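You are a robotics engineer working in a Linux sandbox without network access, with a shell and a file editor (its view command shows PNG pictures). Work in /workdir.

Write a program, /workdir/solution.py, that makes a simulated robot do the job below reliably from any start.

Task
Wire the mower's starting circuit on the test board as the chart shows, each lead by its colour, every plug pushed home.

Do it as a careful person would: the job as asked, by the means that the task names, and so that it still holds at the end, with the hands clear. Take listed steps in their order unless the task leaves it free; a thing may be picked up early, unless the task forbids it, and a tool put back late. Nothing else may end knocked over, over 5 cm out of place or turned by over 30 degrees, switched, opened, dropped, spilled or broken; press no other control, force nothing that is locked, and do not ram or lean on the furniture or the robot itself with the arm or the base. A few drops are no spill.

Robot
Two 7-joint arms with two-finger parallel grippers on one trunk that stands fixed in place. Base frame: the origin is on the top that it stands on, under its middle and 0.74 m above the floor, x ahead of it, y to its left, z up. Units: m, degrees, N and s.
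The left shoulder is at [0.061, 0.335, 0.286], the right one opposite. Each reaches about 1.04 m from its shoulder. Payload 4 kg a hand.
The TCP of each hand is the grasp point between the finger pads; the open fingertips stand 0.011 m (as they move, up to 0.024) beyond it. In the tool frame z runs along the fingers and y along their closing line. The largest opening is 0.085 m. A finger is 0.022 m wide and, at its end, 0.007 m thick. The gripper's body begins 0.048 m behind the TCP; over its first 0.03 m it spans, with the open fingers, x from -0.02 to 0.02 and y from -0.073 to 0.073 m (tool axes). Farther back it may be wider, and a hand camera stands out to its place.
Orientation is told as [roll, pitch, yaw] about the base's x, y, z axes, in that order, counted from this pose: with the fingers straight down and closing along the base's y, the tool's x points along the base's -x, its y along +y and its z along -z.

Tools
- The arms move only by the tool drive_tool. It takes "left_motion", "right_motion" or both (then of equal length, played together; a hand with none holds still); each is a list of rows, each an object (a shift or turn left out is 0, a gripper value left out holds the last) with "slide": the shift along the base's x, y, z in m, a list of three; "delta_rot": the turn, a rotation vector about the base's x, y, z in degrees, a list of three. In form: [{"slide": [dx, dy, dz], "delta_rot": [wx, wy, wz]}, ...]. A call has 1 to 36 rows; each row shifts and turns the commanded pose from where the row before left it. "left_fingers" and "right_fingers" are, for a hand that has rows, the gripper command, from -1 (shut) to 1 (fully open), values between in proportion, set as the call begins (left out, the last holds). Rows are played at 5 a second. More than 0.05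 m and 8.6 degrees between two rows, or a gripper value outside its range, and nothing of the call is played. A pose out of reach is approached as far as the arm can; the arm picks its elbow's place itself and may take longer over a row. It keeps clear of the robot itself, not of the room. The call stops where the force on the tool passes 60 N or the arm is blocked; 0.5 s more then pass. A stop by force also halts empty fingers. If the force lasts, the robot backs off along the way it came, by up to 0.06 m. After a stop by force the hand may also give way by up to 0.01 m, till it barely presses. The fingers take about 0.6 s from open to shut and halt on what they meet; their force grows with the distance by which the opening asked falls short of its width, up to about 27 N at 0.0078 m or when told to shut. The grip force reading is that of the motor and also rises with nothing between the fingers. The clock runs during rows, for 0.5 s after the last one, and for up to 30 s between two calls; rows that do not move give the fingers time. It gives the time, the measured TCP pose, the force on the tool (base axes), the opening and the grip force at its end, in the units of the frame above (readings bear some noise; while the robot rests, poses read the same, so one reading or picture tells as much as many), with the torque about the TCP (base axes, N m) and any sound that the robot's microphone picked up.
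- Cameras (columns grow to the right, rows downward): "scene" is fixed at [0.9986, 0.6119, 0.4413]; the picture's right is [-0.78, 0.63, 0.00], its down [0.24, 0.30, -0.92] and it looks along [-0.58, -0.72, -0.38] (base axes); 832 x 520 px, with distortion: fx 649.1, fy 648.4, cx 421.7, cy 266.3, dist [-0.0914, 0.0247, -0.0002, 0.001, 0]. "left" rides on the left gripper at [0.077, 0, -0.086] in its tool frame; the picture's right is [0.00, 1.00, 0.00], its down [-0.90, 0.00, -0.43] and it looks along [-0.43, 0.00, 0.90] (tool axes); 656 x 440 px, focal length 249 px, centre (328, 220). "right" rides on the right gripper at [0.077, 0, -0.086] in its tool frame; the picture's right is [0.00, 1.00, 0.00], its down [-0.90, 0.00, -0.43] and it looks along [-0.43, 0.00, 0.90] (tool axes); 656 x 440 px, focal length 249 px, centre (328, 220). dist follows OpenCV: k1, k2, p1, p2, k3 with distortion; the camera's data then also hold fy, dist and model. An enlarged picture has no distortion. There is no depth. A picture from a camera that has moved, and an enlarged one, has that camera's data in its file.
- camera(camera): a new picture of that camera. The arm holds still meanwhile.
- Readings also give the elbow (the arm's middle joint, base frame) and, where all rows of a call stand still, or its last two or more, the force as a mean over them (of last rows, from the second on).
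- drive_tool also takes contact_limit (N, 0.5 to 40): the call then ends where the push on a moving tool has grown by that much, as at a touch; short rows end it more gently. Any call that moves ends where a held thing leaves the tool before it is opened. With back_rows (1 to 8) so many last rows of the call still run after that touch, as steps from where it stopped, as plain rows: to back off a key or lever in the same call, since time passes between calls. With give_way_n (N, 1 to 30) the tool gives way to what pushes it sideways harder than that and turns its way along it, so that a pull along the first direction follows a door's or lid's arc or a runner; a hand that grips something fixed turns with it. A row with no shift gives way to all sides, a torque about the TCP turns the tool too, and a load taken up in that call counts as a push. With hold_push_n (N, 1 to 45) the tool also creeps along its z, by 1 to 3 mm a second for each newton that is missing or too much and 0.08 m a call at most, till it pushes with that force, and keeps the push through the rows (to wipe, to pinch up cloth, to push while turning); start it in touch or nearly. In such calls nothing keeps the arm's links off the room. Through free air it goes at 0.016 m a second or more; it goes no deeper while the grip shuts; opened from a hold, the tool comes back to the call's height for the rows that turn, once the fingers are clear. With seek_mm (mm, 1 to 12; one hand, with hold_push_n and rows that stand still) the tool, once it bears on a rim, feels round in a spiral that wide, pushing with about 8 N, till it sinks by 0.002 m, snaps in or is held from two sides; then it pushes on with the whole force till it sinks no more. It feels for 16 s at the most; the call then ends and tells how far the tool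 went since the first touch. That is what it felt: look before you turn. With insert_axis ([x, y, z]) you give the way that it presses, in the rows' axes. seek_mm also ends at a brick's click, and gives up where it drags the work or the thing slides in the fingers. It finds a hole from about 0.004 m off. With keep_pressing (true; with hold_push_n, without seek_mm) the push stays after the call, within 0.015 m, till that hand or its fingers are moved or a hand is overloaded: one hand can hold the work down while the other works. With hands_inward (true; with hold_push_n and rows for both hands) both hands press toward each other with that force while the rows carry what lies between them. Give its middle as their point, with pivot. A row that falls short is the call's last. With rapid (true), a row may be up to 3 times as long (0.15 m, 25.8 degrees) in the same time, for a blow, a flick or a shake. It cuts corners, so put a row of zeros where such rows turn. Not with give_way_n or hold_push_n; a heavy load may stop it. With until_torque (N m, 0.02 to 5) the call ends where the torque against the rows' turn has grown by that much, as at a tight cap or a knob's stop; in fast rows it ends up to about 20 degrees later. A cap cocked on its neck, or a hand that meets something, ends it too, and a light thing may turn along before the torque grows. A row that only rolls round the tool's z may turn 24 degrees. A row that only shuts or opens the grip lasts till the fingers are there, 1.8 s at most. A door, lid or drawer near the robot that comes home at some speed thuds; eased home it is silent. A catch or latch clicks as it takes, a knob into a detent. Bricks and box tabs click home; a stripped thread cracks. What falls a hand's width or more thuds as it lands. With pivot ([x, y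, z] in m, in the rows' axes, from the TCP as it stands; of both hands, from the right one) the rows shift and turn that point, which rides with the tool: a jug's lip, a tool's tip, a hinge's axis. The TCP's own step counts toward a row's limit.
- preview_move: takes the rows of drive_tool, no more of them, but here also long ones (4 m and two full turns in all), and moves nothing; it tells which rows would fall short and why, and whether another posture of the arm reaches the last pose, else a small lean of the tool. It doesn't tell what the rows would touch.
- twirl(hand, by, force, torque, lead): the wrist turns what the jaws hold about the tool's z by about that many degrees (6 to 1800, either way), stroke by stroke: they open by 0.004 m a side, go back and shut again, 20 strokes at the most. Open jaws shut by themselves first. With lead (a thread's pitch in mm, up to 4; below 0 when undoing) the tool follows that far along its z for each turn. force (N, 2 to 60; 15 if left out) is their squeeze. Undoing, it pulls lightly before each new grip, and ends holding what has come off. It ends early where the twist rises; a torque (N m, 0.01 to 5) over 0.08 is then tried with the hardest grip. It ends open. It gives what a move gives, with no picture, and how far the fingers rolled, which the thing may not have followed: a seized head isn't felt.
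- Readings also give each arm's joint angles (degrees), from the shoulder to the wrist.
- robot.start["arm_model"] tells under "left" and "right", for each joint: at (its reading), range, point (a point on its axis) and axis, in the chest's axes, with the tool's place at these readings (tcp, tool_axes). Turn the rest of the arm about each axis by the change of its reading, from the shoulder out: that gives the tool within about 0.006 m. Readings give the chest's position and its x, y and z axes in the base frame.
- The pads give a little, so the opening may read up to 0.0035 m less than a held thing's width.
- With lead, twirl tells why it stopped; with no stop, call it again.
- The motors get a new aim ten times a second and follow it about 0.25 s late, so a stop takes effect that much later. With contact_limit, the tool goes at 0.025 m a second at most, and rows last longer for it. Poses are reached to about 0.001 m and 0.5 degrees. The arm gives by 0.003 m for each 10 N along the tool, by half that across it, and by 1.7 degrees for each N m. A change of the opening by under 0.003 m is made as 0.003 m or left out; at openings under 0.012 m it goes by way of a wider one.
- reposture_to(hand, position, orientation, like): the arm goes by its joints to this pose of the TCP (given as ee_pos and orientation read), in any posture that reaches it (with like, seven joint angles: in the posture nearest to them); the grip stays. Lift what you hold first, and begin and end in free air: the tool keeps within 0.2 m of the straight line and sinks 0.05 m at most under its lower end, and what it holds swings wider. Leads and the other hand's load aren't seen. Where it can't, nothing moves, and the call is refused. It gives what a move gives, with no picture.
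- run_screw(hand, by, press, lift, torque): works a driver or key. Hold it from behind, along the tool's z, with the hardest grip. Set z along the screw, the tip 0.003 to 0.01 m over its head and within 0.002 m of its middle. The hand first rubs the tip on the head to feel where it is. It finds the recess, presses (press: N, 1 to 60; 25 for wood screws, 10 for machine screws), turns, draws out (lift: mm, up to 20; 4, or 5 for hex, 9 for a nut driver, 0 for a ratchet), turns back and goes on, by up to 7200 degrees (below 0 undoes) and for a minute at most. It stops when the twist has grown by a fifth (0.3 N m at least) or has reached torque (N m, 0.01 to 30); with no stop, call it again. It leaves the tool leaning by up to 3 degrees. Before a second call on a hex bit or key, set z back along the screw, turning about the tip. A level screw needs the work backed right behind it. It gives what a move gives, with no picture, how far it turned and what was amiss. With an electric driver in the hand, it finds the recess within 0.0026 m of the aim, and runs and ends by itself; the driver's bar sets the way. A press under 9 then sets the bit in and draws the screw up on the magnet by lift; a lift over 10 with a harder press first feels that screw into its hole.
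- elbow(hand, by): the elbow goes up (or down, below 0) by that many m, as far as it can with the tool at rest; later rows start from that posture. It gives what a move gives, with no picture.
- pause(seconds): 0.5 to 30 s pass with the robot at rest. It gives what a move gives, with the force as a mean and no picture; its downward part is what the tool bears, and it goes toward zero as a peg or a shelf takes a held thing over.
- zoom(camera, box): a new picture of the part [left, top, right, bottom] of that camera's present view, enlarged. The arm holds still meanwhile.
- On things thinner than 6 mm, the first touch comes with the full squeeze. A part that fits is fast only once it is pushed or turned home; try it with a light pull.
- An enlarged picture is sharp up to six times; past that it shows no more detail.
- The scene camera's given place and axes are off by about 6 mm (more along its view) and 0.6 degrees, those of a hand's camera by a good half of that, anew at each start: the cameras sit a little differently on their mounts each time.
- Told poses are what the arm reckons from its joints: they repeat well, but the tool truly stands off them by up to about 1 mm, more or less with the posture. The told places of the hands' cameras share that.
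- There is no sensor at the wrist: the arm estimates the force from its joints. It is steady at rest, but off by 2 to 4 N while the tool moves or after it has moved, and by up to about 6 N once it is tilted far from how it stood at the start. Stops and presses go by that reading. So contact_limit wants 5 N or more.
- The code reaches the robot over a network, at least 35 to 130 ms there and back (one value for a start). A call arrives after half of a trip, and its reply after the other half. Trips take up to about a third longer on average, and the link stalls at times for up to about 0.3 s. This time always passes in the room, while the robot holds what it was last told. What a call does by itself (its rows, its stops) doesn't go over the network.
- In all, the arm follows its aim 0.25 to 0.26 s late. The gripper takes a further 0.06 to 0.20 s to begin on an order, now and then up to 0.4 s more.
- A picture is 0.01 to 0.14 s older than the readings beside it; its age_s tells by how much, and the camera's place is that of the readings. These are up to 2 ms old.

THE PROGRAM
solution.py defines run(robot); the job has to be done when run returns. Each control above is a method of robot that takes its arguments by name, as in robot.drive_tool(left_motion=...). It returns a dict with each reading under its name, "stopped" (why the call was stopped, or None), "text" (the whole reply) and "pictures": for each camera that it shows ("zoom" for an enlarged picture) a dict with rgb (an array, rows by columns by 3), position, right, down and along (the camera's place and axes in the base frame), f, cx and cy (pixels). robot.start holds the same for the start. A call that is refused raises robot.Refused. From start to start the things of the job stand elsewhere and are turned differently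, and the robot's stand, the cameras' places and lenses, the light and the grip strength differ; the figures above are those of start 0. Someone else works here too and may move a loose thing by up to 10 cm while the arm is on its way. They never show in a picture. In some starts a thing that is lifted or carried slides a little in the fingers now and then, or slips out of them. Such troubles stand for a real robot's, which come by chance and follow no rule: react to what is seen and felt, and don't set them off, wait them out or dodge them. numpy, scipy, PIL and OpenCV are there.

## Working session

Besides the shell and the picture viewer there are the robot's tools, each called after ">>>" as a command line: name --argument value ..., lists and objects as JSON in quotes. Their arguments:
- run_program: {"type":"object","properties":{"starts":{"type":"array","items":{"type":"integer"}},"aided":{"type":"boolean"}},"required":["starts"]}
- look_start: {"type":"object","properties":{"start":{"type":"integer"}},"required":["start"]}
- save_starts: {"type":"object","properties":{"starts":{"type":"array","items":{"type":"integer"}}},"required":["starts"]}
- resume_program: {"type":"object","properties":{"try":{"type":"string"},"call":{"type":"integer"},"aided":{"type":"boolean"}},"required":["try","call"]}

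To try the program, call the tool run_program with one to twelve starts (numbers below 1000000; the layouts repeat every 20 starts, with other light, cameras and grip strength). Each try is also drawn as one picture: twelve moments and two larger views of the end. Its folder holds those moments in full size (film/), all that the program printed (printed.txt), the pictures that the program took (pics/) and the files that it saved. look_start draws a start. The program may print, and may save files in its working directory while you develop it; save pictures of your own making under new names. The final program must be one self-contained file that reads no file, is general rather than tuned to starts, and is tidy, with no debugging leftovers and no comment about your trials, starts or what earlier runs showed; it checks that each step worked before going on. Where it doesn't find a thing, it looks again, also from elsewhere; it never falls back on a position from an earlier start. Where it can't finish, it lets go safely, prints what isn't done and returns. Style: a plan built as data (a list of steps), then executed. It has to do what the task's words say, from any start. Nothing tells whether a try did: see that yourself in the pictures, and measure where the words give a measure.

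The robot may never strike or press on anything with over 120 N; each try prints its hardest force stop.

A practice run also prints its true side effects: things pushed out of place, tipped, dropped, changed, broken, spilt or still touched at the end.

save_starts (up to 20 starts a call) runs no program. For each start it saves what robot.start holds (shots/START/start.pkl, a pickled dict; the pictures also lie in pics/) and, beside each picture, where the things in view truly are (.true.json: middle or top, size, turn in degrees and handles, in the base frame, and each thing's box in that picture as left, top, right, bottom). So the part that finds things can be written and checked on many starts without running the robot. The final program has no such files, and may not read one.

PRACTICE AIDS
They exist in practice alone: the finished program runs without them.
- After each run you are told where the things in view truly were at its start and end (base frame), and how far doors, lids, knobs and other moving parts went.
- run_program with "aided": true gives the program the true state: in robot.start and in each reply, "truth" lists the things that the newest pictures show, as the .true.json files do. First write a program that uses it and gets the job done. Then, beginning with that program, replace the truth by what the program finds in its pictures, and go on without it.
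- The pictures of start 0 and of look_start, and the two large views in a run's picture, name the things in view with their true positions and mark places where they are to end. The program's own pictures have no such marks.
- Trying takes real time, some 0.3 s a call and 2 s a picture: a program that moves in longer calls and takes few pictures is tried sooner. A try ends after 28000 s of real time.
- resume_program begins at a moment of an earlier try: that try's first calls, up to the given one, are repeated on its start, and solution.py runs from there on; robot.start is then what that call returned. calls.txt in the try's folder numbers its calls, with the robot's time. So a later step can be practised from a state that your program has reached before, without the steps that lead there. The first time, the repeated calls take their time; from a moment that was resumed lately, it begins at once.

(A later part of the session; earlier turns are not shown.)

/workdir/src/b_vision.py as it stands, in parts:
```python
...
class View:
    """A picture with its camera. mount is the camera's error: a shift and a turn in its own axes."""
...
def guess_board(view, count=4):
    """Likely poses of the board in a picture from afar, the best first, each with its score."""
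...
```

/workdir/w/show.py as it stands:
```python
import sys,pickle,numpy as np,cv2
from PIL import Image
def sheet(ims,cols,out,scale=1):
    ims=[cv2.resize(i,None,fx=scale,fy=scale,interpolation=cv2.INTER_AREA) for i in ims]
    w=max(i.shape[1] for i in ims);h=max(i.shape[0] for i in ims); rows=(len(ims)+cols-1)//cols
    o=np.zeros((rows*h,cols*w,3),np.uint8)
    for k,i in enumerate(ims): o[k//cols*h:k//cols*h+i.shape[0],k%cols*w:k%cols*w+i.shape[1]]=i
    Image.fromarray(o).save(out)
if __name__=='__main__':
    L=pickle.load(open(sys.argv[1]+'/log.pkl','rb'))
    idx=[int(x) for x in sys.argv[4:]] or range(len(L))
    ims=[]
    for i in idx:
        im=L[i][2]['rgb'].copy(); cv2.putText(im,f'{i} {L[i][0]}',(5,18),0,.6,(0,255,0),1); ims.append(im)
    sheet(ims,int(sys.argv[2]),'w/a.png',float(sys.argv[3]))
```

```bash
cd /workdir; cat src/b_vision.py; cat w/t1.py
```

```text
# ---------------------------------------------------------------------------------------------
# Pictures
# ---------------------------------------------------------------------------------------------

class View:
    """A picture with its camera. mount is the camera's error: a shift and a turn in its own axes."""

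    def __init__(self, picture, mount=np.zeros(6), cover=None):
        self.picture, self.cover = picture, cover
        self.rgb = np.asarray(picture["rgb"], np.float32)
        self.size = np.array(self.rgb.shape[1::-1])
        self.focal = np.array([picture["f"], picture.get("fy", picture["f"])])
        self.centre = np.array([picture["cx"], picture["cy"]])
        self.radial = picture["dist"][:2] if "dist" in picture else None
        self.remount(mount)

    def remount(self, mount):
        axes = np.array([self.picture[name] for name in ("right", "down", "along")], float)
        self.eye = self.picture["position"] + mount[:3] @ axes
        self.axes = Rotation.from_rotvec(mount[3:]).as_matrix().T @ axes
        return self

    def project(self, points):
        local = (points - self.eye) @ self.axes.T
        flat = local[..., :2] / np.maximum(local[..., 2:], 1e-3)
        if self.radial is not None:
            r2 = np.minimum((flat ** 2).sum(-1, keepdims=True), 1.5)
            flat = flat * (1 + self.radial[0] * r2 + self.radial[1] * r2 ** 2)
        return flat * self.focal + self.centre

    def inside(self, pixels, border=2):
        return ((pixels > border) & (pixels < self.size - border)).all(-1)

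    def sample(self, image, pixels):
        """The image's values at these pixels, interpolated."""
        flat = pixels.reshape(-1, 2).astype(np.float32) - 0.5
        count = len(flat)
        flat = np.resize(flat, (count // 4096 + 1, 4096, 2))
        values = cv2.remap(image, flat, None, cv2.INTER_LINEAR, borderMode=cv2.BORDER_REPLICATE)
        return values.reshape((-1,) + image.shape[2:])[:count].reshape(pixels.shape[:-1] + image.shape[2:])

    def shows(self, points):
        """Which points lie in the picture and not behind the hand's own fingers."""
        pixels = self.project(points)
        shown = self.inside(pixels)
        return shown if self.cover is None else shown & (self.sample(self.cover, pixels) < 0.5)

    def cover_with(self, centres, radii):
        """Notes the part of the picture that these balls hide."""
        self.cover = np.zeros(self.rgb.shape[:2], np.float32)
        depths = (centres - self.eye) @ self.axes[2]
        for pixel, depth, radius in zip(self.project(centres), depths, radii):
            if depth > radius + 0.01:
                size = int(self.focal[0] * radius / depth * 1.15) + 2
                cv2.circle(self.cover, tuple(int(c) for c in pixel), size, 1.0, -1)


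def blurred(image, sigma):
    return cv2.GaussianBlur(np.asarray(image, np.float32), (0, 0), sigma)


def correlation(samples, pattern):
    """Normalised correlation along the last axis."""
    return (unit(samples - samples.mean(-1, keepdims=True)) * unit(pattern - pattern.mean())).sum(-1)


def best_apart(poses, scores, count, apart=0.06):
    """The best few poses that lie apart from one another."""
    scores, best = scores.copy(), []
    while len(best) < count and scores.max() > -np.inf:
        best.append(poses[scores.argmax()])
        scores[np.linalg.norm(poses[:, :2] - best[-1][:2], axis=1) < apart] = -np.inf
    return best


# ---- the board -------------------------------------------------------------------------------

LOOKS = {  # brightness, yellowness
    "table": (0.8, 0.0), "wood": (0.8, 0.55), "dark": (0.0, 0.0), "brass": (0.8, 1.0), "grey": (0.6, -0.1)}


def board_surface(step):
    """Points on the board's parts and on the table round it, with how they look."""
    points, looks = [], []
    for low, high, material in [((-0.135, -0.24, -0.001), (0.135, 0.24, 0.0), "table")] + BOARD_BOXES:
        ticks = [np.linspace(a, b, 2 * max(1, round((b - a) / step)) + 1)[1::2] for a, b in zip(low, high)]
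        faces = [(2, high[2])]
        if high[2] > 0.02:
            faces += [(axis, side[axis]) for axis in (0, 1) for side in (low, high)]
        for axis, level in faces:
            face = grid(*[[level] if i == axis else ticks[i] for i in range(3)])
            points.append(face)
            looks += [LOOKS[material]] * len(face)
    return np.concatenate(points), np.array(looks)


def guess_board(view, count=4):
    """Likely poses of the board in a picture from afar, the best first, each with its score."""
    _, green, blue = np.moveaxis(view.rgb, -1, 0)
    maps = np.dstack([np.minimum(np.log(view.rgb.max(-1) + 15), np.log(np.median(view.rgb.max(-1)) + 15)),
                      (green - blue) / (green + blue + 20)])

    def scores(poses, near, step, blur):
        points, looks = board_surface(step)
        seen = ~hidden_by_board(near, view.eye, placed(near, points))
        image, result = blurred(maps, blur), []
        for some in np.array_split(poses, len(poses) // 2000 + 1):
            values = view.sample(image, view.project(placed(some, points[seen])))
            result.append(sum(correlation(values[..., i], looks[seen, i]) for i in (0, 1)) / 2)
        return np.concatenate(result)

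    middle = view.eye - view.axes[2] * view.eye[2] / view.axes[2, 2]
    poses = grid(np.arange(-0.1, 0.95, 0.02), span(1.1, 0.02), span(30 * DEG, 10 * DEG))
    poses = poses[view.inside(view.project(poses * [1, 1, 0]), 40)]
    guesses = []
    for pose in best_apart(poses, scores(poses, [middle[0], middle[1], 0], 0.028, 5), count):
        for shift, turn, blur in ((0.006, 2.5 * DEG, 2.5), (0.002, 0.8 * DEG, 1.5)):
            near = pose + grid(span(4 * shift, shift), span(4 * shift, shift), span(3 * turn, turn))
            score = scores(near, pose, 0.012, blur)
            pose = near[score.argmax()]
        guesses.append((score.max(), pose))
    return sorted(guesses, key=lambda guess: -guess[0])


def label_edges(sockets=SOCKETS):
    """Points on the edges of the sockets' labels and their outward normals, in the board's frame."""
    outline = [(side, along, side, 0) for side in (-1, 1) for along in np.linspace(-0.85, 0.85, 8)]
    outline += [(along, side, 0, side) for side in (-1, 1) for along in np.linspace(-0.7, 0.7, 6)]
    outline = np.array(outline)
    flat = np.zeros((len(outline), 1))
    points = [np.add(SOCKETS[name], LABEL_OFFSET) + np.c_[outline[:, :2] * LABEL_HALF, flat] for name in sockets]
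    return np.concatenate(points), np.tile(np.c_[outline[:, 2:], flat], (len(points), 1))


def match_labels(view, poses, reach, sockets=SOCKETS):
    """Of these board poses, the one whose labels lie best on white patches, and a score up to 1."""
    points, normals = label_edges(sockets)
    seen = view.shows(placed(poses.mean(0), points))
    if seen.sum() < 12:
        return poses.mean(0), 0.0
    points, normals = points[seen], normals[seen]
    scale = view.focal[0] / np.linalg.norm(placed(poses.mean(0), points.mean(0)) - view.eye)
    white = np.log(blurred(view.rgb[..., 2], max(0.6, 0.3 * reach * scale)) + 15)
    scores = []
    for some in np.array_split(poses, len(poses) // 2000 + 1):
        inner, outer = (view.sample(white, view.project(placed(some, points + side * reach * normals)))
                        for side in (-1, 1))
        scores.append(np.clip((inner - outer) / 0.3, -1, 1).mean(-1))
    scores = np.concatenate(scores)
    return poses[scores.argmax()], scores.max()


def trace_edges(view, image, points, normals, reach, least):
    """Seeks, across each edge, where the image falls most steeply going outward.
    Gives which edges were found, their pixels and their normals in the picture."""
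    pixels = view.project(points)
    along = unit(view.project(points + 1e-3 * np.cross(UP, normals)) - pixels)
    across = along[:, ::-1] * [1, -1]
    scale = ((view.project(points + 1e-3 * normals) - pixels) * across).sum(-1) / 1e-3
    across *= np.sign(scale)[:, None]
    offsets = np.maximum(np.abs(scale) * reach, 1.5)[:, None] * np.linspace(-1, 1, 61)
    line = pixels[:, None] + offsets[..., None] * across[:, None]
    fall = view.sample(image, line - 0.7 * across[:, None]) - view.sample(image, line + 0.7 * across[:, None])
    peak, rows = fall.argmax(1), np.arange(len(points))
    weight = np.maximum(fall - 0.6 * fall[rows, peak][:, None], 0)
    weight *= np.abs(offsets - offsets[rows, peak][:, None]) < 2
    offset = (weight * offsets).sum(1) / (weight.sum(1) + 1e-9)
    found = (peak > 0) & (peak < 60) & (fall[rows, peak] > least) & view.shows(points)
    return found, pixels + offset[:, None] * across, across


def measure_labels(view, board, reach=0.0015, sockets=SOCKETS):
    """The label edges that the picture shows: their board points, pixels and normals."""
    points, normals = label_edges(sockets)
    world = placed(board, points)
    found, pixels, across = trace_edges(view, blurred(view.rgb[..., 2], 0.7), world,
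                                        normals @ spin(2, board[2]).T, reach, 6)
    found &= ~hidden_by_board(board, view.eye, world)
    return points[found], pixels[found], across[found]


def calibrate(board, sightings):
    """The board's pose and both cameras' mounts that fit the (hand, view, label edges) sightings best."""
    def residuals(x):
        mounts = dict(zip(HANDS, x[3:].reshape(2, 6)))
        misses = [((view.remount(mounts[hand]).project(placed(x[:3], points)) - pixels) * across).sum(-1)
                  for hand, view, (points, pixels, across) in sightings]
        return np.concatenate(misses + [x[3:] / np.tile([0.01] * 3 + [0.02] * 3, 2)])

    x = np.r_[board, np.zeros(12)]
    for loss, scale in (("soft_l1", 1.0), ("cauchy", 0.5)):
        fit = least_squares(residuals, x, loss=loss, f_scale=scale, x_scale=1e-3, max_nfev=60)
        x = fit.x
    residuals(x)
    return x[:3], dict(zip(HANDS, x[3:].reshape(2, 6))), np.median(np.abs(fit.fun))


# ---- the chart -------------------------------------------------------------------------------

def chart_pattern(step):
    """The chart's print without its wires, dark on light, as an image whose rows go up the panel."""
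    fine = 0.001
    image = np.ones((round(CHART_HEIGHT / fine), round(2 * CHART_HALF_WIDTH / fine)), np.float32)

    def at(across, up):
        return round((across + CHART_HALF_WIDTH) / fine), round(up / fine)

    for frame in CHART_FRAMES:
        cv2.rectangle(image, at(*frame[:2]), at(*frame[2:]), 0.85, -1)
        cv2.rectangle(image, at(*frame[:2]), at(*frame[2:]), 0.2, 1)
    for text in CHART_TEXTS:
        cv2.rectangle(image, at(*text[:2]), at(*text[2:]), 0.5, -1)
    for terminal in CHART_TERMINALS.values():
        cv2.circle(image, at(*terminal), 7, 1.0, -1)
        cv2.circle(image, at(*terminal), 7, 0.2, 2)
    return cv2.resize(image, None, fx=fine / step, fy=fine / step, interpolation=cv2.INTER_AREA)


def find_chart(view, near, reach, turn, step):
    """The chart's pose within reach (ahead, aside) and turn of the pose near, and a score up to 1."""
    def ink(image):
        image = np.log(image + 0.05)
        return np.clip(blurred(image, 0.7) - blurred(image, 0.016 / step), -0.25, 0.1)

    pattern = chart_pattern(step)
    rows, columns = pattern.shape
    pattern = ink(pattern)[2:-2, 2:-2]
    distance = np.linalg.norm(placed(near, on_chart(0.0, CHART_HEIGHT / 2)) - view.eye)
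    grey = blurred(view.rgb.mean(-1) / 255, max(0.5, 0.3 * step * view.focal[0] / distance))
    aside, slack = round(reach[1] / step), 3
    across = (np.arange(2 - aside, columns + aside - 2) + 0.5) * step - CHART_HALF_WIDTH
    up = (np.arange(2 - slack, rows + slack - 2) + 0.5) * step
    panel = on_chart(across[None], up[:, None])
    best = (-1.0, near)
    for ahead, yaw in grid(span(reach[0], 3 * step), span(turn, 14 * step)):
        pose = np.r_[placed(near, [ahead, 0, 0])[:2], near[2] + yaw]
        points = placed(pose, panel)
        image = ink(view.sample(grey, view.project(points))) * view.shows(points)
        image += 0.01 * np.sin(np.arange(image.size, dtype=np.float32) ** 2).reshape(image.shape)
        _, score, _, (column, _) = cv2.minMaxLoc(cv2.matchTemplate(image, pattern, cv2.TM_CCOEFF_NORMED))
        if score > best[0]:
            best = (score, np.r_[placed(pose, [0, (column - aside) * step, 0])[:2], pose[2]])
    return best[1], best[0]


def read_chart(view, chart):
    """The colour of the wire at each terminal that the picture shows clearly (None for no wire)."""
    step, half, slack = 0.001, 10, 12
    ticks = np.arange(-half, half + 1)
    ring = np.exp(-((np.hypot(ticks[None], ticks[:, None]) - 7) / 1.2) ** 2).astype(np.float32)
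    ticks = np.arange(-half - slack, half + slack + 1) * step
    colours = {}
    for name, (across, up) in CHART_TERMINALS.items():
        def seen(right, above):
            return view.sample(view.rgb, view.project(placed(chart, on_chart(across + right, up + above))))

        darkness = -np.log(seen(ticks[None], ticks[:, None]).mean(-1) + 10)
        _, score, _, spot = cv2.minMaxLoc(cv2.matchTemplate(darkness, ring, cv2.TM_CCOEFF_NORMED))
        if score < 0.5:
            continue
        across, up = across + (spot[0] - slack) * step, up + (spot[1] - slack) * step
        stub = np.linspace(0.0105, 0.0145, 5) * np.sign(0.135 - up)  # wires leave toward the chart's middle
        if not view.shows(placed(chart, on_chart(across + np.array([[-0.008], [0.008]]), up + stub))).all():
            continue
        paper = np.median(seen(np.array([[-0.008], [0.008]]), stub[None]).reshape(-1, 3), 0)
        red, green, blue = np.median(seen(0.0, stub), 0) / (paper + 1)
        if min(red, green, blue) > 0.8:
            colours[name] = None
        elif red > 1.6 * blue:
            colours[name] = "yellow" if green - blue > red - green else "red"
        else:
            colours[name] = "blue" if blue > 1.6 * red and blue > 0.45 else "black"
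    return colours


import sys,time,pickle,json; sys.path.insert(0,'w')
exec(open('src/a_model.py').read()+open('src/b_vision.py').read())
from show import sheet
np.set_printoptions(precision=3,suppress=True,linewidth=200)
ims=[]
for s in map(int,sys.argv[1:]):
    st=pickle.load(open(f'shots/{s}/start.pkl','rb')); v=View(st['pictures']['scene']); t=time.time()
    g=guess_board(v); b=g[0][1]; t1=time.time()-t
    c,sc=find_chart(v,np.r_[placed(b,[-.25,0,0])[:2],b[2]],(.18,.35),20*DEG,.005)
    tr=[x for x in json.load(open(f'shots/{s}/pics/000_scene.true.json'))['things'] if 'chart' in x['name']]
    e=c-np.r_[placed([*tr[0]['centre'][:2],(tr[0]['yaw']-90)*DEG],[.0965,0,0])[:2],(tr[0]['yaw']-90)*DEG] if tr else None
    print(s,b,np.array([x[0] for x in g]),c,round(sc,2),e,round(t1,1),round(time.time()-t-t1,1))
```

```bash
cd /workdir; cat w/lib0.py; cat w/util.py; cat w/show.py; cat w/mont.py; cat solution.py
```

```text
import numpy as np, pickle
from scipy.spatial.transform import Rotation as Rot
np.set_printoptions(precision=4,suppress=True,linewidth=200)
R0=np.diag([-1.,1,-1])
def E(r,p,y): return Rot.from_euler('xyz',[r,p,y],degrees=True).as_matrix()@R0
def eul(R): return Rot.from_matrix(R@R0.T).as_euler('xyz',degrees=True)
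def Rz(d): return Rot.from_euler('z',d,degrees=True).as_matrix()
def Ry(d): return Rot.from_euler('y',d,degrees=True).as_matrix()
def lean(az,t):
    "camera side faces azimuth az; tool tilted by t toward the camera side"
    return Rz(az)@Ry(-t)@np.diag([1.,-1,-1])
class B:
    def __init__(s,robot): s.robot=robot; s.r=robot.start; s.log=[]; s.n=0
    def pose(s,h): return np.array(s.r[h+'_ee_pos']), E(*s.r[h+'_orientation'])
    def took(s,r,h):
        s.r=r
        extra={k:v for k,v in r.items() if not k.startswith(('left_','right_','chest','left joints','right joints','stopped')) and k not in('text','pictures','truth','time','stopped')}
        print(r['time'],h,r[h+'_ee_pos'],r[h+'_orientation'],'F',r[h+'_ft_force'],'op',r[h+'_opening'],r[h+'_finger_force'],'q',r[h+'_joint angles'],r['stopped'],extra); return r
    def go(s,h,p,R=None,step=.04,fingers=None,**k):
        p0,Ra=s.pose(h)
        if R is None: R=Ra
        w=Rot.from_matrix(R@Ra.T).as_rotvec(degrees=True); d=np.array(p)-p0
        n=min(36,max(2,int(np.ceil(max(np.linalg.norm(d)/step,np.linalg.norm(w)/8)))))
        if fingers is not None: k[h+'_fingers']=fingers
        return s.took(s.robot.drive_tool(**{h+'_motion':[{'slide':list(d/n),'delta_rot':list(w/n)}]*n},**k),h)
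    def grip(s,h,v,n=4):
        return s.took(s.robot.drive_tool(**{h+'_motion':[{}]*n,h+'_fingers':v}),h)
    def shot(s,name,cam,box=None):
        r=s.robot.camera(camera=cam) if box is None else s.robot.zoom(camera=cam,box=[float(x) for x in box])
        s.log.append((name,cam,list(r['pictures'].values())[0],{k:v for k,v in s.r.items() if k!='pictures'},r.get('truth')))
        return r
    def around(s,name,cam,P,half):
        c=s.robot.start['pictures'][cam]
        if cam=='scene':
            q=np.array([c['right'],c['down'],c['along']])@(np.array(P)-c['position'])
        else:
            p,R=s.pose(cam); q=np.array([[0,1,0],[-.902,0,-.432],[-.432,0,.902]])@(R.T@(np.array(P)-p)-[.077,0,-.086])
        u,v=q[:2]/q[2]*c['f']+[c['cx'],c['cy']]; H,W=c['rgb'].shape[:2]; hh=half*H/W
        u=np.clip(u,half,W-half); v=np.clip(v,hh,H-hh)
        return s.shot(name,cam,[u-half,v-hh,u+half,v+hh])
    def save(s): pickle.dump(s.log,open('log.pkl','wb'))
def skew(a): return np.array([[0,-a[2],a[1]],[a[2],0,-a[0]],[-a[1],a[0],0]])
class Kin:
    def __init__(s,start,h):
        m=start['arm_model'][h]; C=np.array(start['chest axes']).T; c=np.array(start['chest position'])
        s.at=np.radians(m['at']); s.lo,s.hi=np.radians(m['range']).T
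        s.pt=np.array(m['point'])@C.T+c; s.ax=np.array(m['axis'])@C.T; s.ax/=np.linalg.norm(s.ax,axis=1)[:,None]
        s.tcp=C@m['tcp']+c; s.R=C@np.array(m['tool_axes']).T
        s.K=np.array([skew(a) for a in s.ax]); s.K2=s.K@s.K
    def fk(s,q):
        q=np.atleast_2d(q); n=len(q); d=q-s.at
        R=np.tile(np.eye(3),(n,1,1)); t=np.zeros((n,3)); P=np.empty((n,7,3)); A=np.empty((n,7,3))
        for i in range(7):
            P[:,i]=R@s.pt[i]+t; A[:,i]=R@s.ax[i]
            R=R@(np.eye(3)+np.sin(d[:,i])[:,None,None]*s.K[i]+(1-np.cos(d[:,i]))[:,None,None]*s.K2[i])
            t=P[:,i]-R@s.pt[i]
        return R@s.tcp+t,R@s.R,P,A
    def ik(s,p,R,q,it=40,pull=None):
        q=np.atleast_2d(q).copy()
        for k in range(it):
            pp,RR,P,A=s.fk(q)
            e=np.c_[p-pp,.3*Rot.from_matrix(R@RR.transpose(0,2,1)).as_rotvec()]
            J=np.concatenate([np.cross(A,pp[:,None]-P),.3*A],2).transpose(0,2,1)
            Ji=J.transpose(0,2,1)@np.linalg.inv(J@J.transpose(0,2,1)+1e-4*np.eye(6))
            dq=(Ji@e[...,None])[...,0]
            if pull is not None and k<it-5:
                g=pull(q); dq+=g-(Ji@(J@g[...,None]))[...,0]
            dq*=np.minimum(1,.4/(np.abs(dq).max(1)+1e-9))[:,None]
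            q=np.clip(q+dq,s.lo,s.hi)
        return q,np.linalg.norm(e,axis=1)
    def up(s,p,R):
        "elbow-up posture"
        sg=-s.ax[0][2]; W=np.array(p)-.31*R[:,2]-s.pt[1]; a=np.arctan2(W[1],W[0])
        seeds=np.array([[-sg*a,.5,0,1.4,j5,1.2,j7] for j5 in(0,) for j7 in(-2,0,2)])
        q,e=s.ik(p,R,seeds,60,lambda q:-.3*q*[0,0,1,0,0,0,0])
        return np.degrees(q[np.argmin(e*100+np.abs(q[:,6])*.01)]),e.min()
def repost(b,h,p,R):
    k=Kin(b.robot.start,h); q,e=k.up(p,R); print('plan',q.round(),round(e,4))
    return b.took(b.robot.reposture_to(hand=h,position=[float(x) for x in p],orientation=[float(x) for x in eul(R)],like=[float(x) for x in q]),h)
import numpy as np, pickle, cv2, json
from scipy.spatial.transform import Rotation as Rot
from PIL import Image
def loadpic(path):
    d=json.load(open(path.replace('.png','.json')))
    d={k:(np.array(v) if isinstance(v,list) else v) for k,v in d.items()}
    d['rgb']=np.array(Image.open(path).convert('RGB')); return d
def Rm(c): return np.array([c['right'],c['down'],c['along']])
def proj(c,P):
    q=(np.atleast_2d(P)-c['position'])@Rm(c).T
    x=q[:,0]/q[:,2]; y=q[:,1]/q[:,2]
    if 'dist' in c:
        k1,k2,p1,p2,k3=c['dist']; r2=x*x+y*y; s=1+k1*r2+k2*r2**2+k3*r2**3
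        x,y=x*s+2*p1*x*y+p2*(r2+2*x*x), y*s+p1*(r2+2*y*y)+2*p2*x*y
    return np.c_[x*c['f']+c['cx'],y*c.get('fy',c['f'])+c['cy']]
def ray(c,u,v):
    d=np.array([(u-c['cx'])/c['f'],(v-c['cy'])/c.get('fy',c['f']),1])@Rm(c); return d/np.linalg.norm(d)
def tri(obs):
    A=np.zeros((3,3));b=np.zeros(3)
    for c,u,v in obs:
        d=ray(c,u,v); M=np.eye(3)-np.outer(d,d); A+=M; b+=M@c['position']
    P=np.linalg.solve(A,b)
    return P,[np.round(proj(c,P)[0]-[u,v],1) for c,u,v in obs]
def onz(c,u,v,z):
    d=ray(c,u,v); return c['position']+d*(z-c['position'][2])/d[2]
import sys,pickle,numpy as np,cv2
from PIL import Image
def sheet(ims,cols,out,scale=1):
    ims=[cv2.resize(i,None,fx=scale,fy=scale,interpolation=cv2.INTER_AREA) for i in ims]
    w=max(i.shape[1] for i in ims);h=max(i.shape[0] for i in ims); rows=(len(ims)+cols-1)//cols
    o=np.zeros((rows*h,cols*w,3),np.uint8)
    for k,i in enumerate(ims): o[k//cols*h:k//cols*h+i.shape[0],k%cols*w:k%cols*w+i.shape[1]]=i
    Image.fromarray(o).save(out)
if __name__=='__main__':
    L=pickle.load(open(sys.argv[1]+'/log.pkl','rb'))
    idx=[int(x) for x in sys.argv[4:]] or range(len(L))
    ims=[]
    for i in idx:
        im=L[i][2]['rgb'].copy(); cv2.putText(im,f'{i} {L[i][0]}',(5,18),0,.6,(0,255,0),1); ims.append(im)
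    sheet(ims,int(sys.argv[2]),'w/a.png',float(sys.argv[3]))
import sys
from PIL import Image, ImageDraw
def mont(out, files, cols=2, scale=1.0, label=True):
    ims=[Image.open(f).convert('RGB') for f in files]
    ims=[i.resize((int(i.width*scale),int(i.height*scale)),Image.LANCZOS) for i in ims]
    w=max(i.width for i in ims); h=max(i.height for i in ims)
    rows=(len(ims)+cols-1)//cols
    im=Image.new('RGB',(w*cols,h*rows))
    for k,i in enumerate(ims):
        if label: ImageDraw.Draw(i).text((3,3),files[k].split('/')[-1],fill=(0,255,0))
        im.paste(i,((k%cols)*w,(k//cols)*h))
    im.save(out)
if __name__=='__main__':
    mont(sys.argv[1],sys.argv[4:],int(sys.argv[2]),float(sys.argv[3]))
import numpy as np, pickle
from scipy.spatial.transform import Rotation as Rot
np.set_printoptions(precision=4,suppress=True,linewidth=200)
R0=np.diag([-1.,1,-1])
def E(r,p,y): return Rot.from_euler('xyz',[r,p,y],degrees=True).as_matrix()@R0
def eul(R): return Rot.from_matrix(R@R0.T).as_euler('xyz',degrees=True)
def Rz(d): return Rot.from_euler('z',d,degrees=True).as_matrix()
def Ry(d): return Rot.from_euler('y',d,degrees=True).as_matrix()
def lean(az,t):
    "camera side faces azimuth az; tool tilted by t toward the camera side"
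    return Rz(az)@Ry(-t)@np.diag([1.,-1,-1])
class B:
    def __init__(s,robot): s.robot=robot; s.r=robot.start; s.log=[]; s.n=0
    def pose(s,h): return np.array(s.r[h+'_ee_pos']), E(*s.r[h+'_orientation'])
    def took(s,r,h):
        s.r=r
        extra={k:v for k,v in r.items() if not k.startswith(('left_','right_','chest','left joints','right joints','stopped')) and k not in('text','pictures','truth','time','stopped')}
        print(r['time'],h,r[h+'_ee_pos'],r[h+'_orientation'],'F',r[h+'_ft_force'],'op',r[h+'_opening'],r[h+'_finger_force'],'q',r[h+'_joint angles'],r['stopped'],extra); return r
    def go(s,h,p,R=None,step=.04,fingers=None,**k):
        p0,Ra=s.pose(h)
        if R is None: R=Ra
        w=Rot.from_matrix(R@Ra.T).as_rotvec(degrees=True); d=np.array(p)-p0
        n=min(36,max(2,int(np.ceil(max(np.linalg.norm(d)/step,np.linalg.norm(w)/8)))))
        if fingers is not None: k[h+'_fingers']=fingers
        return s.took(s.robot.drive_tool(**{h+'_motion':[{'slide':list(d/n),'delta_rot':list(w/n)}]*n},**k),h)
    def grip(s,h,v,n=4):
        return s.took(s.robot.drive_tool(**{h+'_motion':[{}]*n,h+'_fingers':v}),h)
    def shot(s,name,cam,box=None):
        r=s.robot.camera(camera=cam) if box is None else s.robot.zoom(camera=cam,box=[float(x) for x in box])
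        s.log.append((name,cam,list(r['pictures'].values())[0],{k:v for k,v in s.r.items() if k!='pictures'},r.get('truth')))
        return r
    def around(s,name,cam,P,half):
        c=s.robot.start['pictures'][cam]
        if cam=='scene':
            q=np.array([c['right'],c['down'],c['along']])@(np.array(P)-c['position'])
        else:
            p,R=s.pose(cam); q=np.array([[0,1,0],[-.902,0,-.432],[-.432,0,.902]])@(R.T@(np.array(P)-p)-[.077,0,-.086])
        u,v=q[:2]/q[2]*c['f']+[c['cx'],c['cy']]; H,W=c['rgb'].shape[:2]; hh=half*H/W
        u=np.clip(u,half,W-half); v=np.clip(v,hh,H-hh)
        return s.shot(name,cam,[u-half,v-hh,u+half,v+hh])
    def save(s): pickle.dump(s.log,open('log.pkl','wb'))
def skew(a): return np.array([[0,-a[2],a[1]],[a[2],0,-a[0]],[-a[1],a[0],0]])
class Kin:
    def __init__(s,start,h):
        m=start['arm_model'][h]; C=np.array(start['chest axes']).T; c=np.array(start['chest position'])
        s.at=np.radians(m['at']); s.lo,s.hi=np.radians(m['range']).T
        s.pt=np.array(m['point'])@C.T+c; s.ax=np.array(m['axis'])@C.T; s.ax/=np.linalg.norm(s.ax,axis=1)[:,None]
        s.tcp=C@m['tcp']+c; s.R=C@np.array(m['tool_axes']).T
        s.K=np.array([skew(a) for a in s.ax]); s.K2=s.K@s.K
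    def fk(s,q):
        q=np.atleast_2d(q); n=len(q); d=q-s.at
        R=np.tile(np.eye(3),(n,1,1)); t=np.zeros((n,3)); P=np.empty((n,7,3)); A=np.empty((n,7,3))
        for i in range(7):
            P[:,i]=R@s.pt[i]+t; A[:,i]=R@s.ax[i]
            R=R@(np.eye(3)+np.sin(d[:,i])[:,None,None]*s.K[i]+(1-np.cos(d[:,i]))[:,None,None]*s.K2[i])
            t=P[:,i]-R@s.pt[i]
        return R@s.tcp+t,R@s.R,P,A
    def ik(s,p,R,q,it=40,pull=None):
        q=np.atleast_2d(q).copy()
        for k in range(it):
            pp,RR,P,A=s.fk(q)
            e=np.c_[p-pp,.3*Rot.from_matrix(R@RR.transpose(0,2,1)).as_rotvec()]
            J=np.concatenate([np.cross(A,pp[:,None]-P),.3*A],2).transpose(0,2,1)
            Ji=J.transpose(0,2,1)@np.linalg.inv(J@J.transpose(0,2,1)+1e-4*np.eye(6))
            dq=(Ji@e[...,None])[...,0]
            if pull is not None and k<it-5:
                g=pull(q); dq+=g-(Ji@(J@g[...,None]))[...,0]
            dq*=np.minimum(1,.4/(np.abs(dq).max(1)+1e-9))[:,None]
            q=np.clip(q+dq,s.lo,s.hi)
        return q,np.linalg.norm(e,axis=1)
    def up(s,p,R):
        "elbow-up posture"
        sg=-s.ax[0][2]; W=np.array(p)-.31*R[:,2]-s.pt[1]; a=np.arctan2(W[1],W[0])
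        seeds=np.array([[-sg*a,.5,0,1.4,j5,1.2,j7] for j5 in(0,) for j7 in(-2,0,2)])
        q,e=s.ik(p,R,seeds,60,lambda q:-.3*q*[0,0,1,0,0,0,0])
        return np.degrees(q[np.argmin(e*100+np.abs(q[:,6])*.01)]),e.min()
def repost(b,h,p,R):
    k=Kin(b.robot.start,h); q,e=k.up(p,R); print('plan',q.round(),round(e,4))
    return b.took(b.robot.reposture_to(hand=h,position=[float(x) for x in p],orientation=[float(x) for x in eul(R)],like=[float(x) for x in q]),h)
def plugs(r): return [(t['centre'],t['yaw'],t['tilt']) for t in r['truth'] if 'black plug' in t['name']]
def run(robot):
    b=B(robot); h='right'
    b.r=robot.pause(seconds=.5); robot.start=pickle.load(open('/workdir/shots/0/start.pkl','rb'))
    try:
        T,R=b.pose(h)
        for k in range(3): b.go(h,T+[0,0,.002*(k+1)],R,step=.001)
        print(plugs(b.shot('s','scene')))
        b.grip(h,-.45); b.go(h,T-R[:,2]*.08,R); b.go(h,[.5,-.3,.25],lean(0,10))
        b.shot('after',h)
        repost(b,'left',[.55,.25,.25],lean(0,0)); b.grip('left',-.3)
        c=robot.start['pictures']['scene']['position']; az=np.degrees(np.arctan2(c[1]-.25,c[0]-.55))
        for a in(az,az-90):
            b.go('left',[.55,.25,.3],lean(a,0)); b.around('side','scene',np.array([.55,.25,.39]),260)
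        b.go('left',[.38,.25,.25],lean(0,25),fingers=1); b.shot('leads','left')
        # move the free black plug with a vertical grip and turn it by 70 degrees
        c=np.array([.496,-.325,.006]); 
        b.go(h,[.5,-.345,.12],lean(-20,0),fingers=-.35); b.shot('pre',h)
    finally: b.save()
```

```bash
cd /workdir; python3 w/mont.py w/a.png 3 0.75 shots/{0,1,2,5,10,14,17,29,36}/pics/000_scene.png; ls shots/0 shots/0/pics; cat shots/2/pics/000_scene.true.json | head -c 2500
```

```text
shots/0:
pics
start.pkl

shots/0/pics:
000_left.json
000_left.png
000_left.true.json
000_right.json
000_right.png
000_right.true.json
000_scene.json
000_scene.png
000_scene.true.json
{"time_s": 0.0, "things": [{"name": "red lead", "centre": [0.172, -0.95, 0.0], "corners": [[0.272, -0.924, 0.006], [0.249, -0.882, 0.006], [0.095, -0.972, 0.0], [0.109, -1.005, -0.01]], "top_z": 0.006, "box": [109, 407, 276, 452]}, {"name": "red plug", "centre": [0.292, -0.913, 0.006], "size": [0.012, 0.012, 0.05], "yaw": 118.0, "tilt": 90, "foot_top_z": [-0.002, 0.013], "box": [265, 437, 311, 451]}, {"name": "red plug", "centre": [0.269, -0.871, 0.006], "size": [0.012, 0.012, 0.05], "yaw": 118.0, "tilt": 90, "foot_top_z": [-0.002, 0.013], "box": [276, 413, 319, 424]}, {"name": "blue lead", "centre": [0.291, -0.254, 0.003], "corners": [[0.359, -0.279, 0.006], [0.251, -0.2, 0.002], [0.231, -0.226, 0.002], [0.345, -0.324, 0.006]], "top_z": 0.006, "box": [511, 251, 549, 280]}, {"name": "blue plug", "centre": [0.367, -0.331, 0.006], "size": [0.012, 0.012, 0.05], "yaw": 73.0, "tilt": 90, "foot_top_z": [0.0, 0.012], "box": [532, 278, 557, 289]}, {"name": "blue plug", "centre": [0.381, -0.285, 0.006], "size": [0.012, 0.012, 0.05], "yaw": 73.0, "tilt": 90, "foot_top_z": [0.0, 0.012], "box": [548, 271, 572, 282]},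 {"name": "black lead", "centre": [0.102, -0.845, 0.003], "corners": [[0.196, -0.805, 0.006], [0.168, -0.767, 0.006], [0.027, -0.882, 0.002], [0.047, -0.911, 0.002]], "top_z": 0.006, "box": [141, 355, 289, 386]}, {"name": "black plug", "centre": [0.215, -0.792, 0.006], "size": [0.012, 0.012, 0.05], "yaw": 126.0, "tilt": 90, "foot_top_z": [0.0, 0.012], "box": [286, 370, 325, 380]}, {"name": "black plug", "centre": [0.187, -0.753, 0.006], "size": [0.012, 0.012, 0.05], "yaw": 126.0, "tilt": 90, "foot_top_z": [0.0, 0.012], "box": [289, 352, 327, 361]}, {"name": "yellow lead", "centre": [0.177, -0.096, 0.003], "corners": [[0.274, -0.113, 0.006], [0.12, -0.044, 0.002], [0.101, -0.081, 0.002], [0.254, -0.157, 0.006]], "top_z": 0.006, "box": [471, 220, 538, 245]}, {"name": "yellow plug", "centre": [0.275, -0.166, 0.006], "size": [0.012, 0.012, 0.05], "yaw": 66.0, "tilt": 90, "foot_top_z": [0.0, 0.012], "box": [520, 242, 539, 252]}, {"name": "yellow plug", "centre": [0.295, -0.123, 0.006], "size": [0.012, 0.012, 0.05], "yaw": 66.0, "tilt": 90, "foot_top_z": [0.0, 0.012], "box": [538, 238, 556, 247]}, {"name": "rusty rewind spring", "centre": [0.332, 0.09, 0.006], "size": [0.056, 0.056, 0.011], "yaw": 90.0, "tilt": 0, "foot_top_z": [0.0, 0.011], "box": [581, 215, 606, 227]}]}
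```

View /workdir/w/a.png

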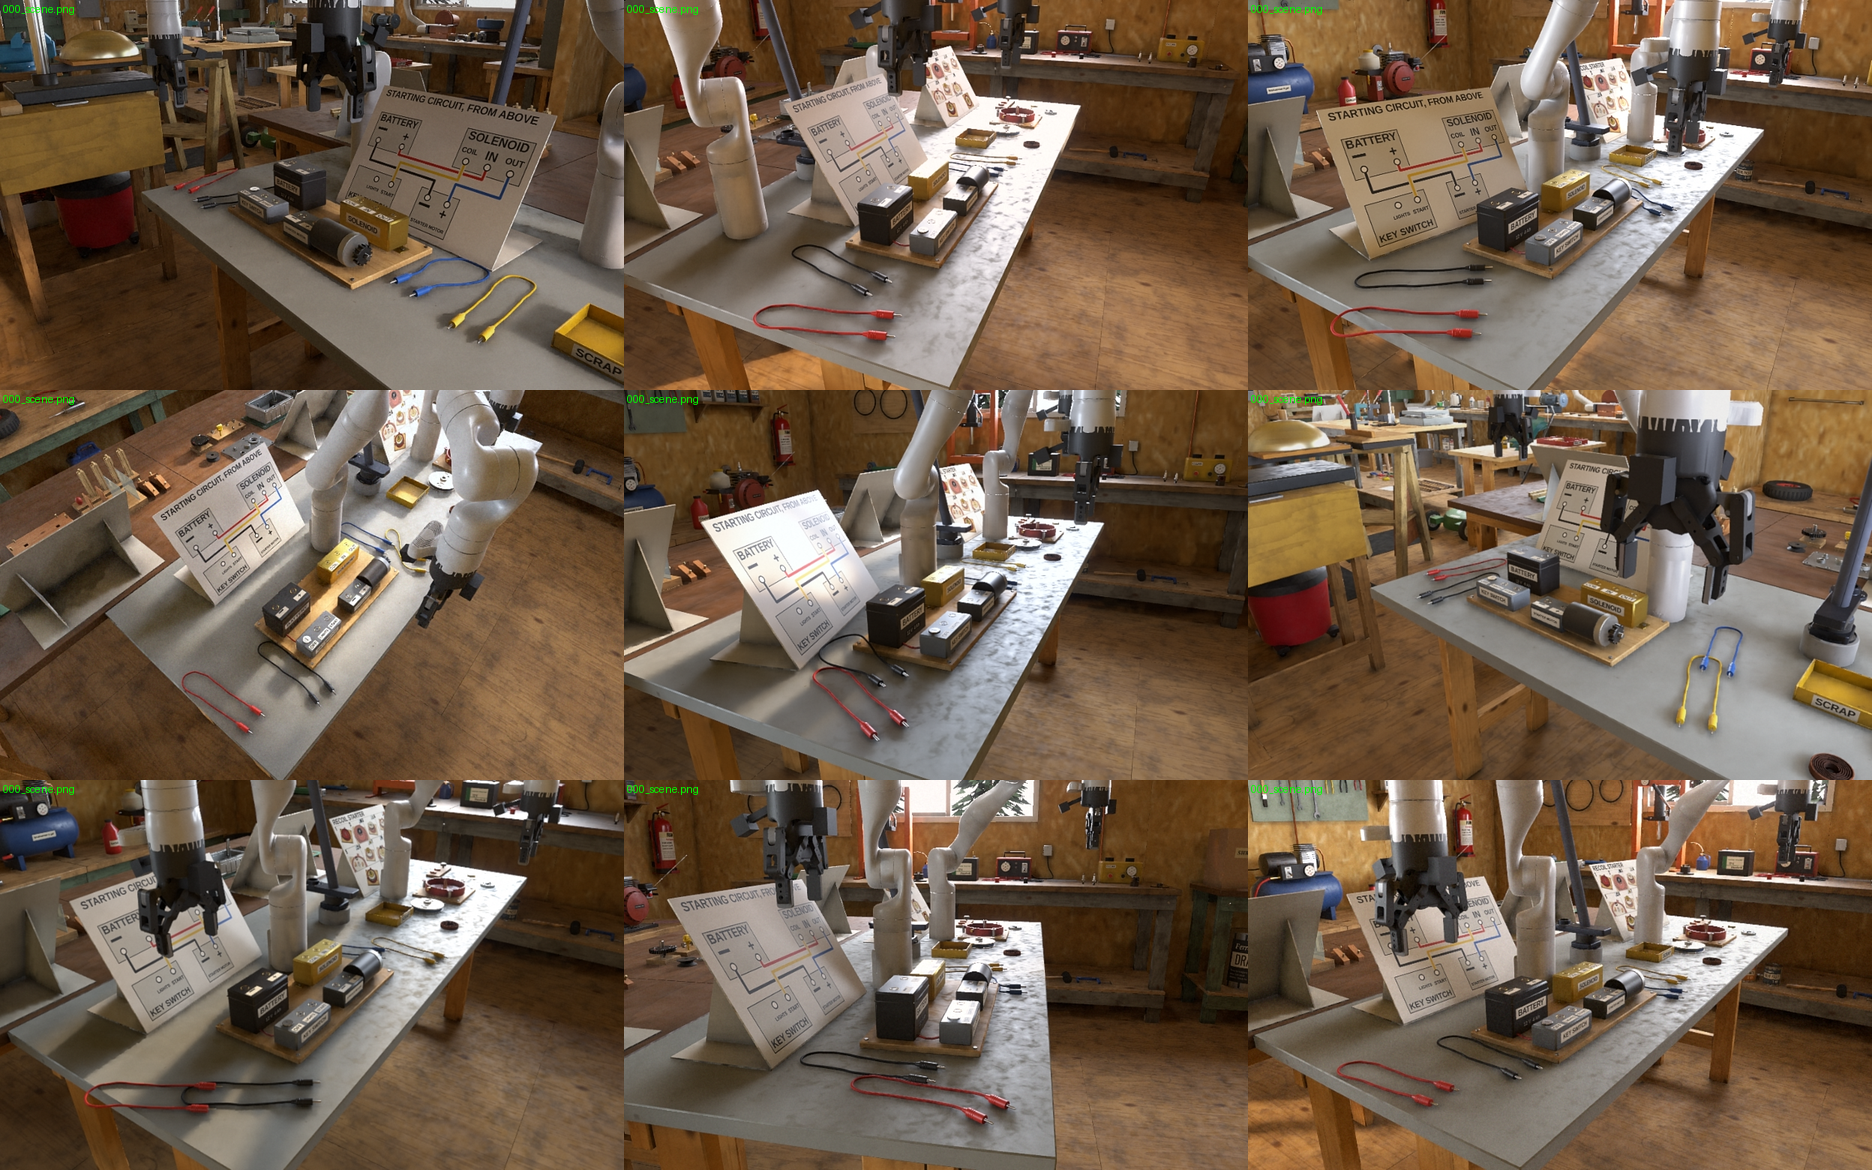

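```bash
cd /workdir; cat > w/t2.py <<'E'
import sys,time,pickle,json; sys.path.insert(0,'w')
exec(open('src/a_model.py').read()+open('src/b_vision.py').read())
np.set_printoptions(precision=3,suppress=True,linewidth=200)
for s in map(int,sys.argv[1:]):
    st=pickle.load(open(f'shots/{s}/start.pkl','rb')); v=View(st['pictures']['scene'])
    m=v.eye+v.axes[2]*(0.05-v.eye[2])/v.axes[2,2]
    g=guess_board(v)
    print(s,v.eye,m,g[0][1],g[1][1],st['left_ee_pos'],st['right_ee_pos'])
E
python3 w/t2.py $(seq 0 19)
```

```text
0 [0.999 0.612 0.441] [ 0.407 -0.126  0.05 ] [ 0.44  -0.074 -0.044] [ 0.448 -0.052 -0.059] [0.5375, 0.0791, 0.3017] [0.554, -0.4869, 0.2367]
1 [ 0.766 -0.925  0.456] [ 0.447 -0.133  0.05 ] [0.252 1.132 0.581] [0.272 1.072 0.553] [0.5391, 0.0699, 0.3342] [0.4555, -0.2967, 0.3371]
2 [ 0.702 -1.344  0.44 ] [ 0.193 -0.491  0.05 ] [0.114 0.58  0.553] [0.144 0.448 0.696] [0.5433, -0.0076, 0.2948] [0.4841, -0.5761, 0.2462]
3 [1.074 0.425 0.622] [ 0.411 -0.126  0.05 ] [ 0.432 -0.102 -0.014] [ 0.43  -0.128 -0.03 ] [0.5418, 0.0514, 0.2829] [0.4786, -0.4179, 0.2439]
4 [1.112 0.497 0.385] [ 0.318 -0.198  0.05 ] [ 0.426 -0.088  0.   ] [ 0.42  -0.108  0.028] [0.447, 0.1085, 0.2697] [0.4916, -0.4306, 0.2389]
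5 [ 0.573 -1.015  0.871] [ 0.19  -0.541  0.05 ] [ 0.22  -0.514 -0.014] [ 0.22 -0.55  0.  ] [0.3728, -0.0506, 0.3301] [0.5004, -0.5522, 0.2802]
6 [ 0.867 -1.174  0.414] [ 0.151 -0.35   0.05 ] [ 0.23  -0.514  0.   ] [ 0.234 -0.548  0.002] [0.5412, -0.0487, 0.2851] [0.0676, -0.6802, 0.305]
7 [ 0.633 -1.297  0.343] [ 0.173 -0.418  0.05 ] [ 0.216 -0.526  0.044] [ 0.23  -0.568  0.19 ] [0.376, -0.0102, 0.3457] [0.2064, -0.7819, 0.2837]
8 [ 0.681 -1.277  0.435] [ 0.189 -0.487  0.05 ] [ 0.22  -0.53   0.014] [ 0.246 -0.588  0.173] [0.3759, -0.0062, 0.2726] [0.4376, -0.6125, 0.2482]
9 [0.87  0.192 0.364] [ 0.134 -0.603  0.05 ] [ 0.208 -0.51   0.   ] [ 0.202 -0.528  0.014] [0.3753, -0.0305, 0.2453] [0.0621, -0.6776, 0.3329]
10 [ 0.589 -1.332  0.391] [ 0.193 -0.491  0.05 ] [ 0.232  0.556 -0.248] [ 0.23   0.588 -0.278] [0.3763, -0.0083, 0.3447] [0.4916, -0.5147, 0.2565]
11 [0.977 0.613 0.491] [ 0.389 -0.12   0.05 ] [ 0.422 -0.084 -0.044] [ 0.418 -0.108 -0.058] [0.452, 0.0852, 0.2386] [0.3734, -0.2697, 0.3219]
12 [0.847 0.826 0.473] [ 0.374 -0.003  0.05 ] [0.426 0.008 0.   ] [ 0.428  0.028 -0.002] [0.4772, 0.2593, 0.3452] [0.4349, -0.1497, 0.2539]
13 [1.073 0.69  1.026] [ 0.495 -0.079  0.05 ] [ 0.422 -0.092  0.   ] [ 0.424 -0.072  0.014] [0.5419, 0.0413, 0.3344] [0.4625, -0.4154, 0.2607]
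14 [0.928 0.125 0.481] [ 0.22  -0.517  0.05 ] [ 0.248 -0.5   -0.014] [ 0.268 -0.492  0.002] [0.5377, -0.0801, 0.3045] [0.0712, -0.8056, 0.3043]
15 [0.858 0.281 0.411] [ 0.187 -0.444  0.05 ] [ 0.246 -0.378 -0.03 ] [ 0.268 -0.374  0.002] [0.3751, -0.0315, 0.281] [0.4267, -0.6198, 0.251]
16 [ 0.426 -1.276  0.466] [ 0.195 -0.432  0.05 ] [ 0.21  -0.42  -0.014] [ 0.214 -0.47   0.   ] [0.3758, -0.0071, 0.264] [0.4295, -0.4568, 0.2802]
17 [ 0.717 -1.216  0.568] [ 0.202 -0.437  0.05 ] [ 0.204 -0.454  0.03 ] [ 0.228 -0.506  0.22 ] [0.5422, -0.0263, 0.2871] [0.2064, -0.7812, 0.276]
18 [ 0.485 -0.461  1.071] [ 0.243 -0.377  0.05 ] [ 0.2 -0.4  0. ] [ 0.2   -0.428  0.   ] [0.3755, -0.0257, 0.2426] [0.1684, -0.6632, 0.3243]
19 [ 0.663 -1.236  0.353] [ 0.129 -0.367  0.05 ] [ 0.226 -0.464  0.014] [ 0.234 -0.492  0.087] [0.3748, -0.034, 0.2559] [0.0687, -0.8055, 0.2407]
```

```bash
cd /workdir; python3 - <<'E'
import pickle
for r in ('004','005','006','007','008'):
    try: L=pickle.load(open(f'runs/{r}_start0/log.pkl','rb'))
    except Exception as e: print(r,e); continue
    print(r,[(i,l[0],l[1],round(l[2]['f'])) for i,l in enumerate(L)])
E
```

```text
004 [(0, 'b', 'right', 249), (1, 'bz', 'right', 628), (2, 'bz', 'right', 628), (3, 'a', 'right', 249), (4, 'az', 'right', 628), (5, 'az', 'right', 628), (6, 'd', 'right', 249), (7, 'dz', 'right', 628), (8, 'dz', 'right', 628), (9, 'c', 'right', 249), (10, 'cz', 'right', 628), (11, 'cz', 'right', 628), (12, 'e', 'right', 249), (13, 'ez', 'right', 628), (14, 'ez', 'right', 628), (15, 'f', 'right', 249), (16, 'fz', 'right', 628), (17, 'fz', 'right', 628), (18, 'g', 'scene', 1740)]
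005 [(0, 'touch', 'scene', 1755), (1, 'pre', 'right', 249), (2, 'at', 'right', 249), (3, 'held', 'right', 1166), (4, 'held', 'right', 1166), (5, 'hover', 'right', 249), (6, 'hoverz', 'right', 1166), (7, 'hovers', 'scene', 3821), (8, 's', 'scene', 649)]
006 []
007 [(0, 'd', 'right', 1360), (1, 'd', 'right', 1360), (2, 'd', 'right', 1360), (3, 'd', 'right', 1360), (4, 'hovers', 'scene', 3817), (5, 'd', 'right', 1360)]
008 [(0, 's', 'scene', 649), (1, 'after', 'right', 249), (2, 'side', 'scene', 990), (3, 'side', 'scene', 990), (4, 'leads', 'left', 249), (5, 'pre', 'right', 249)]
```

```bash
cd /workdir; python3 w/show.py runs/005_start0 3 0.95 1 2 3 4 5 6; python3 w/show.py runs/008_start0 3 0.95 1 4 5 && cp w/a.png w/b.png;  python3 w/show.py runs/005_start0 3 0.95 1 2 3 4 5 6
```

```text
(no output)
```

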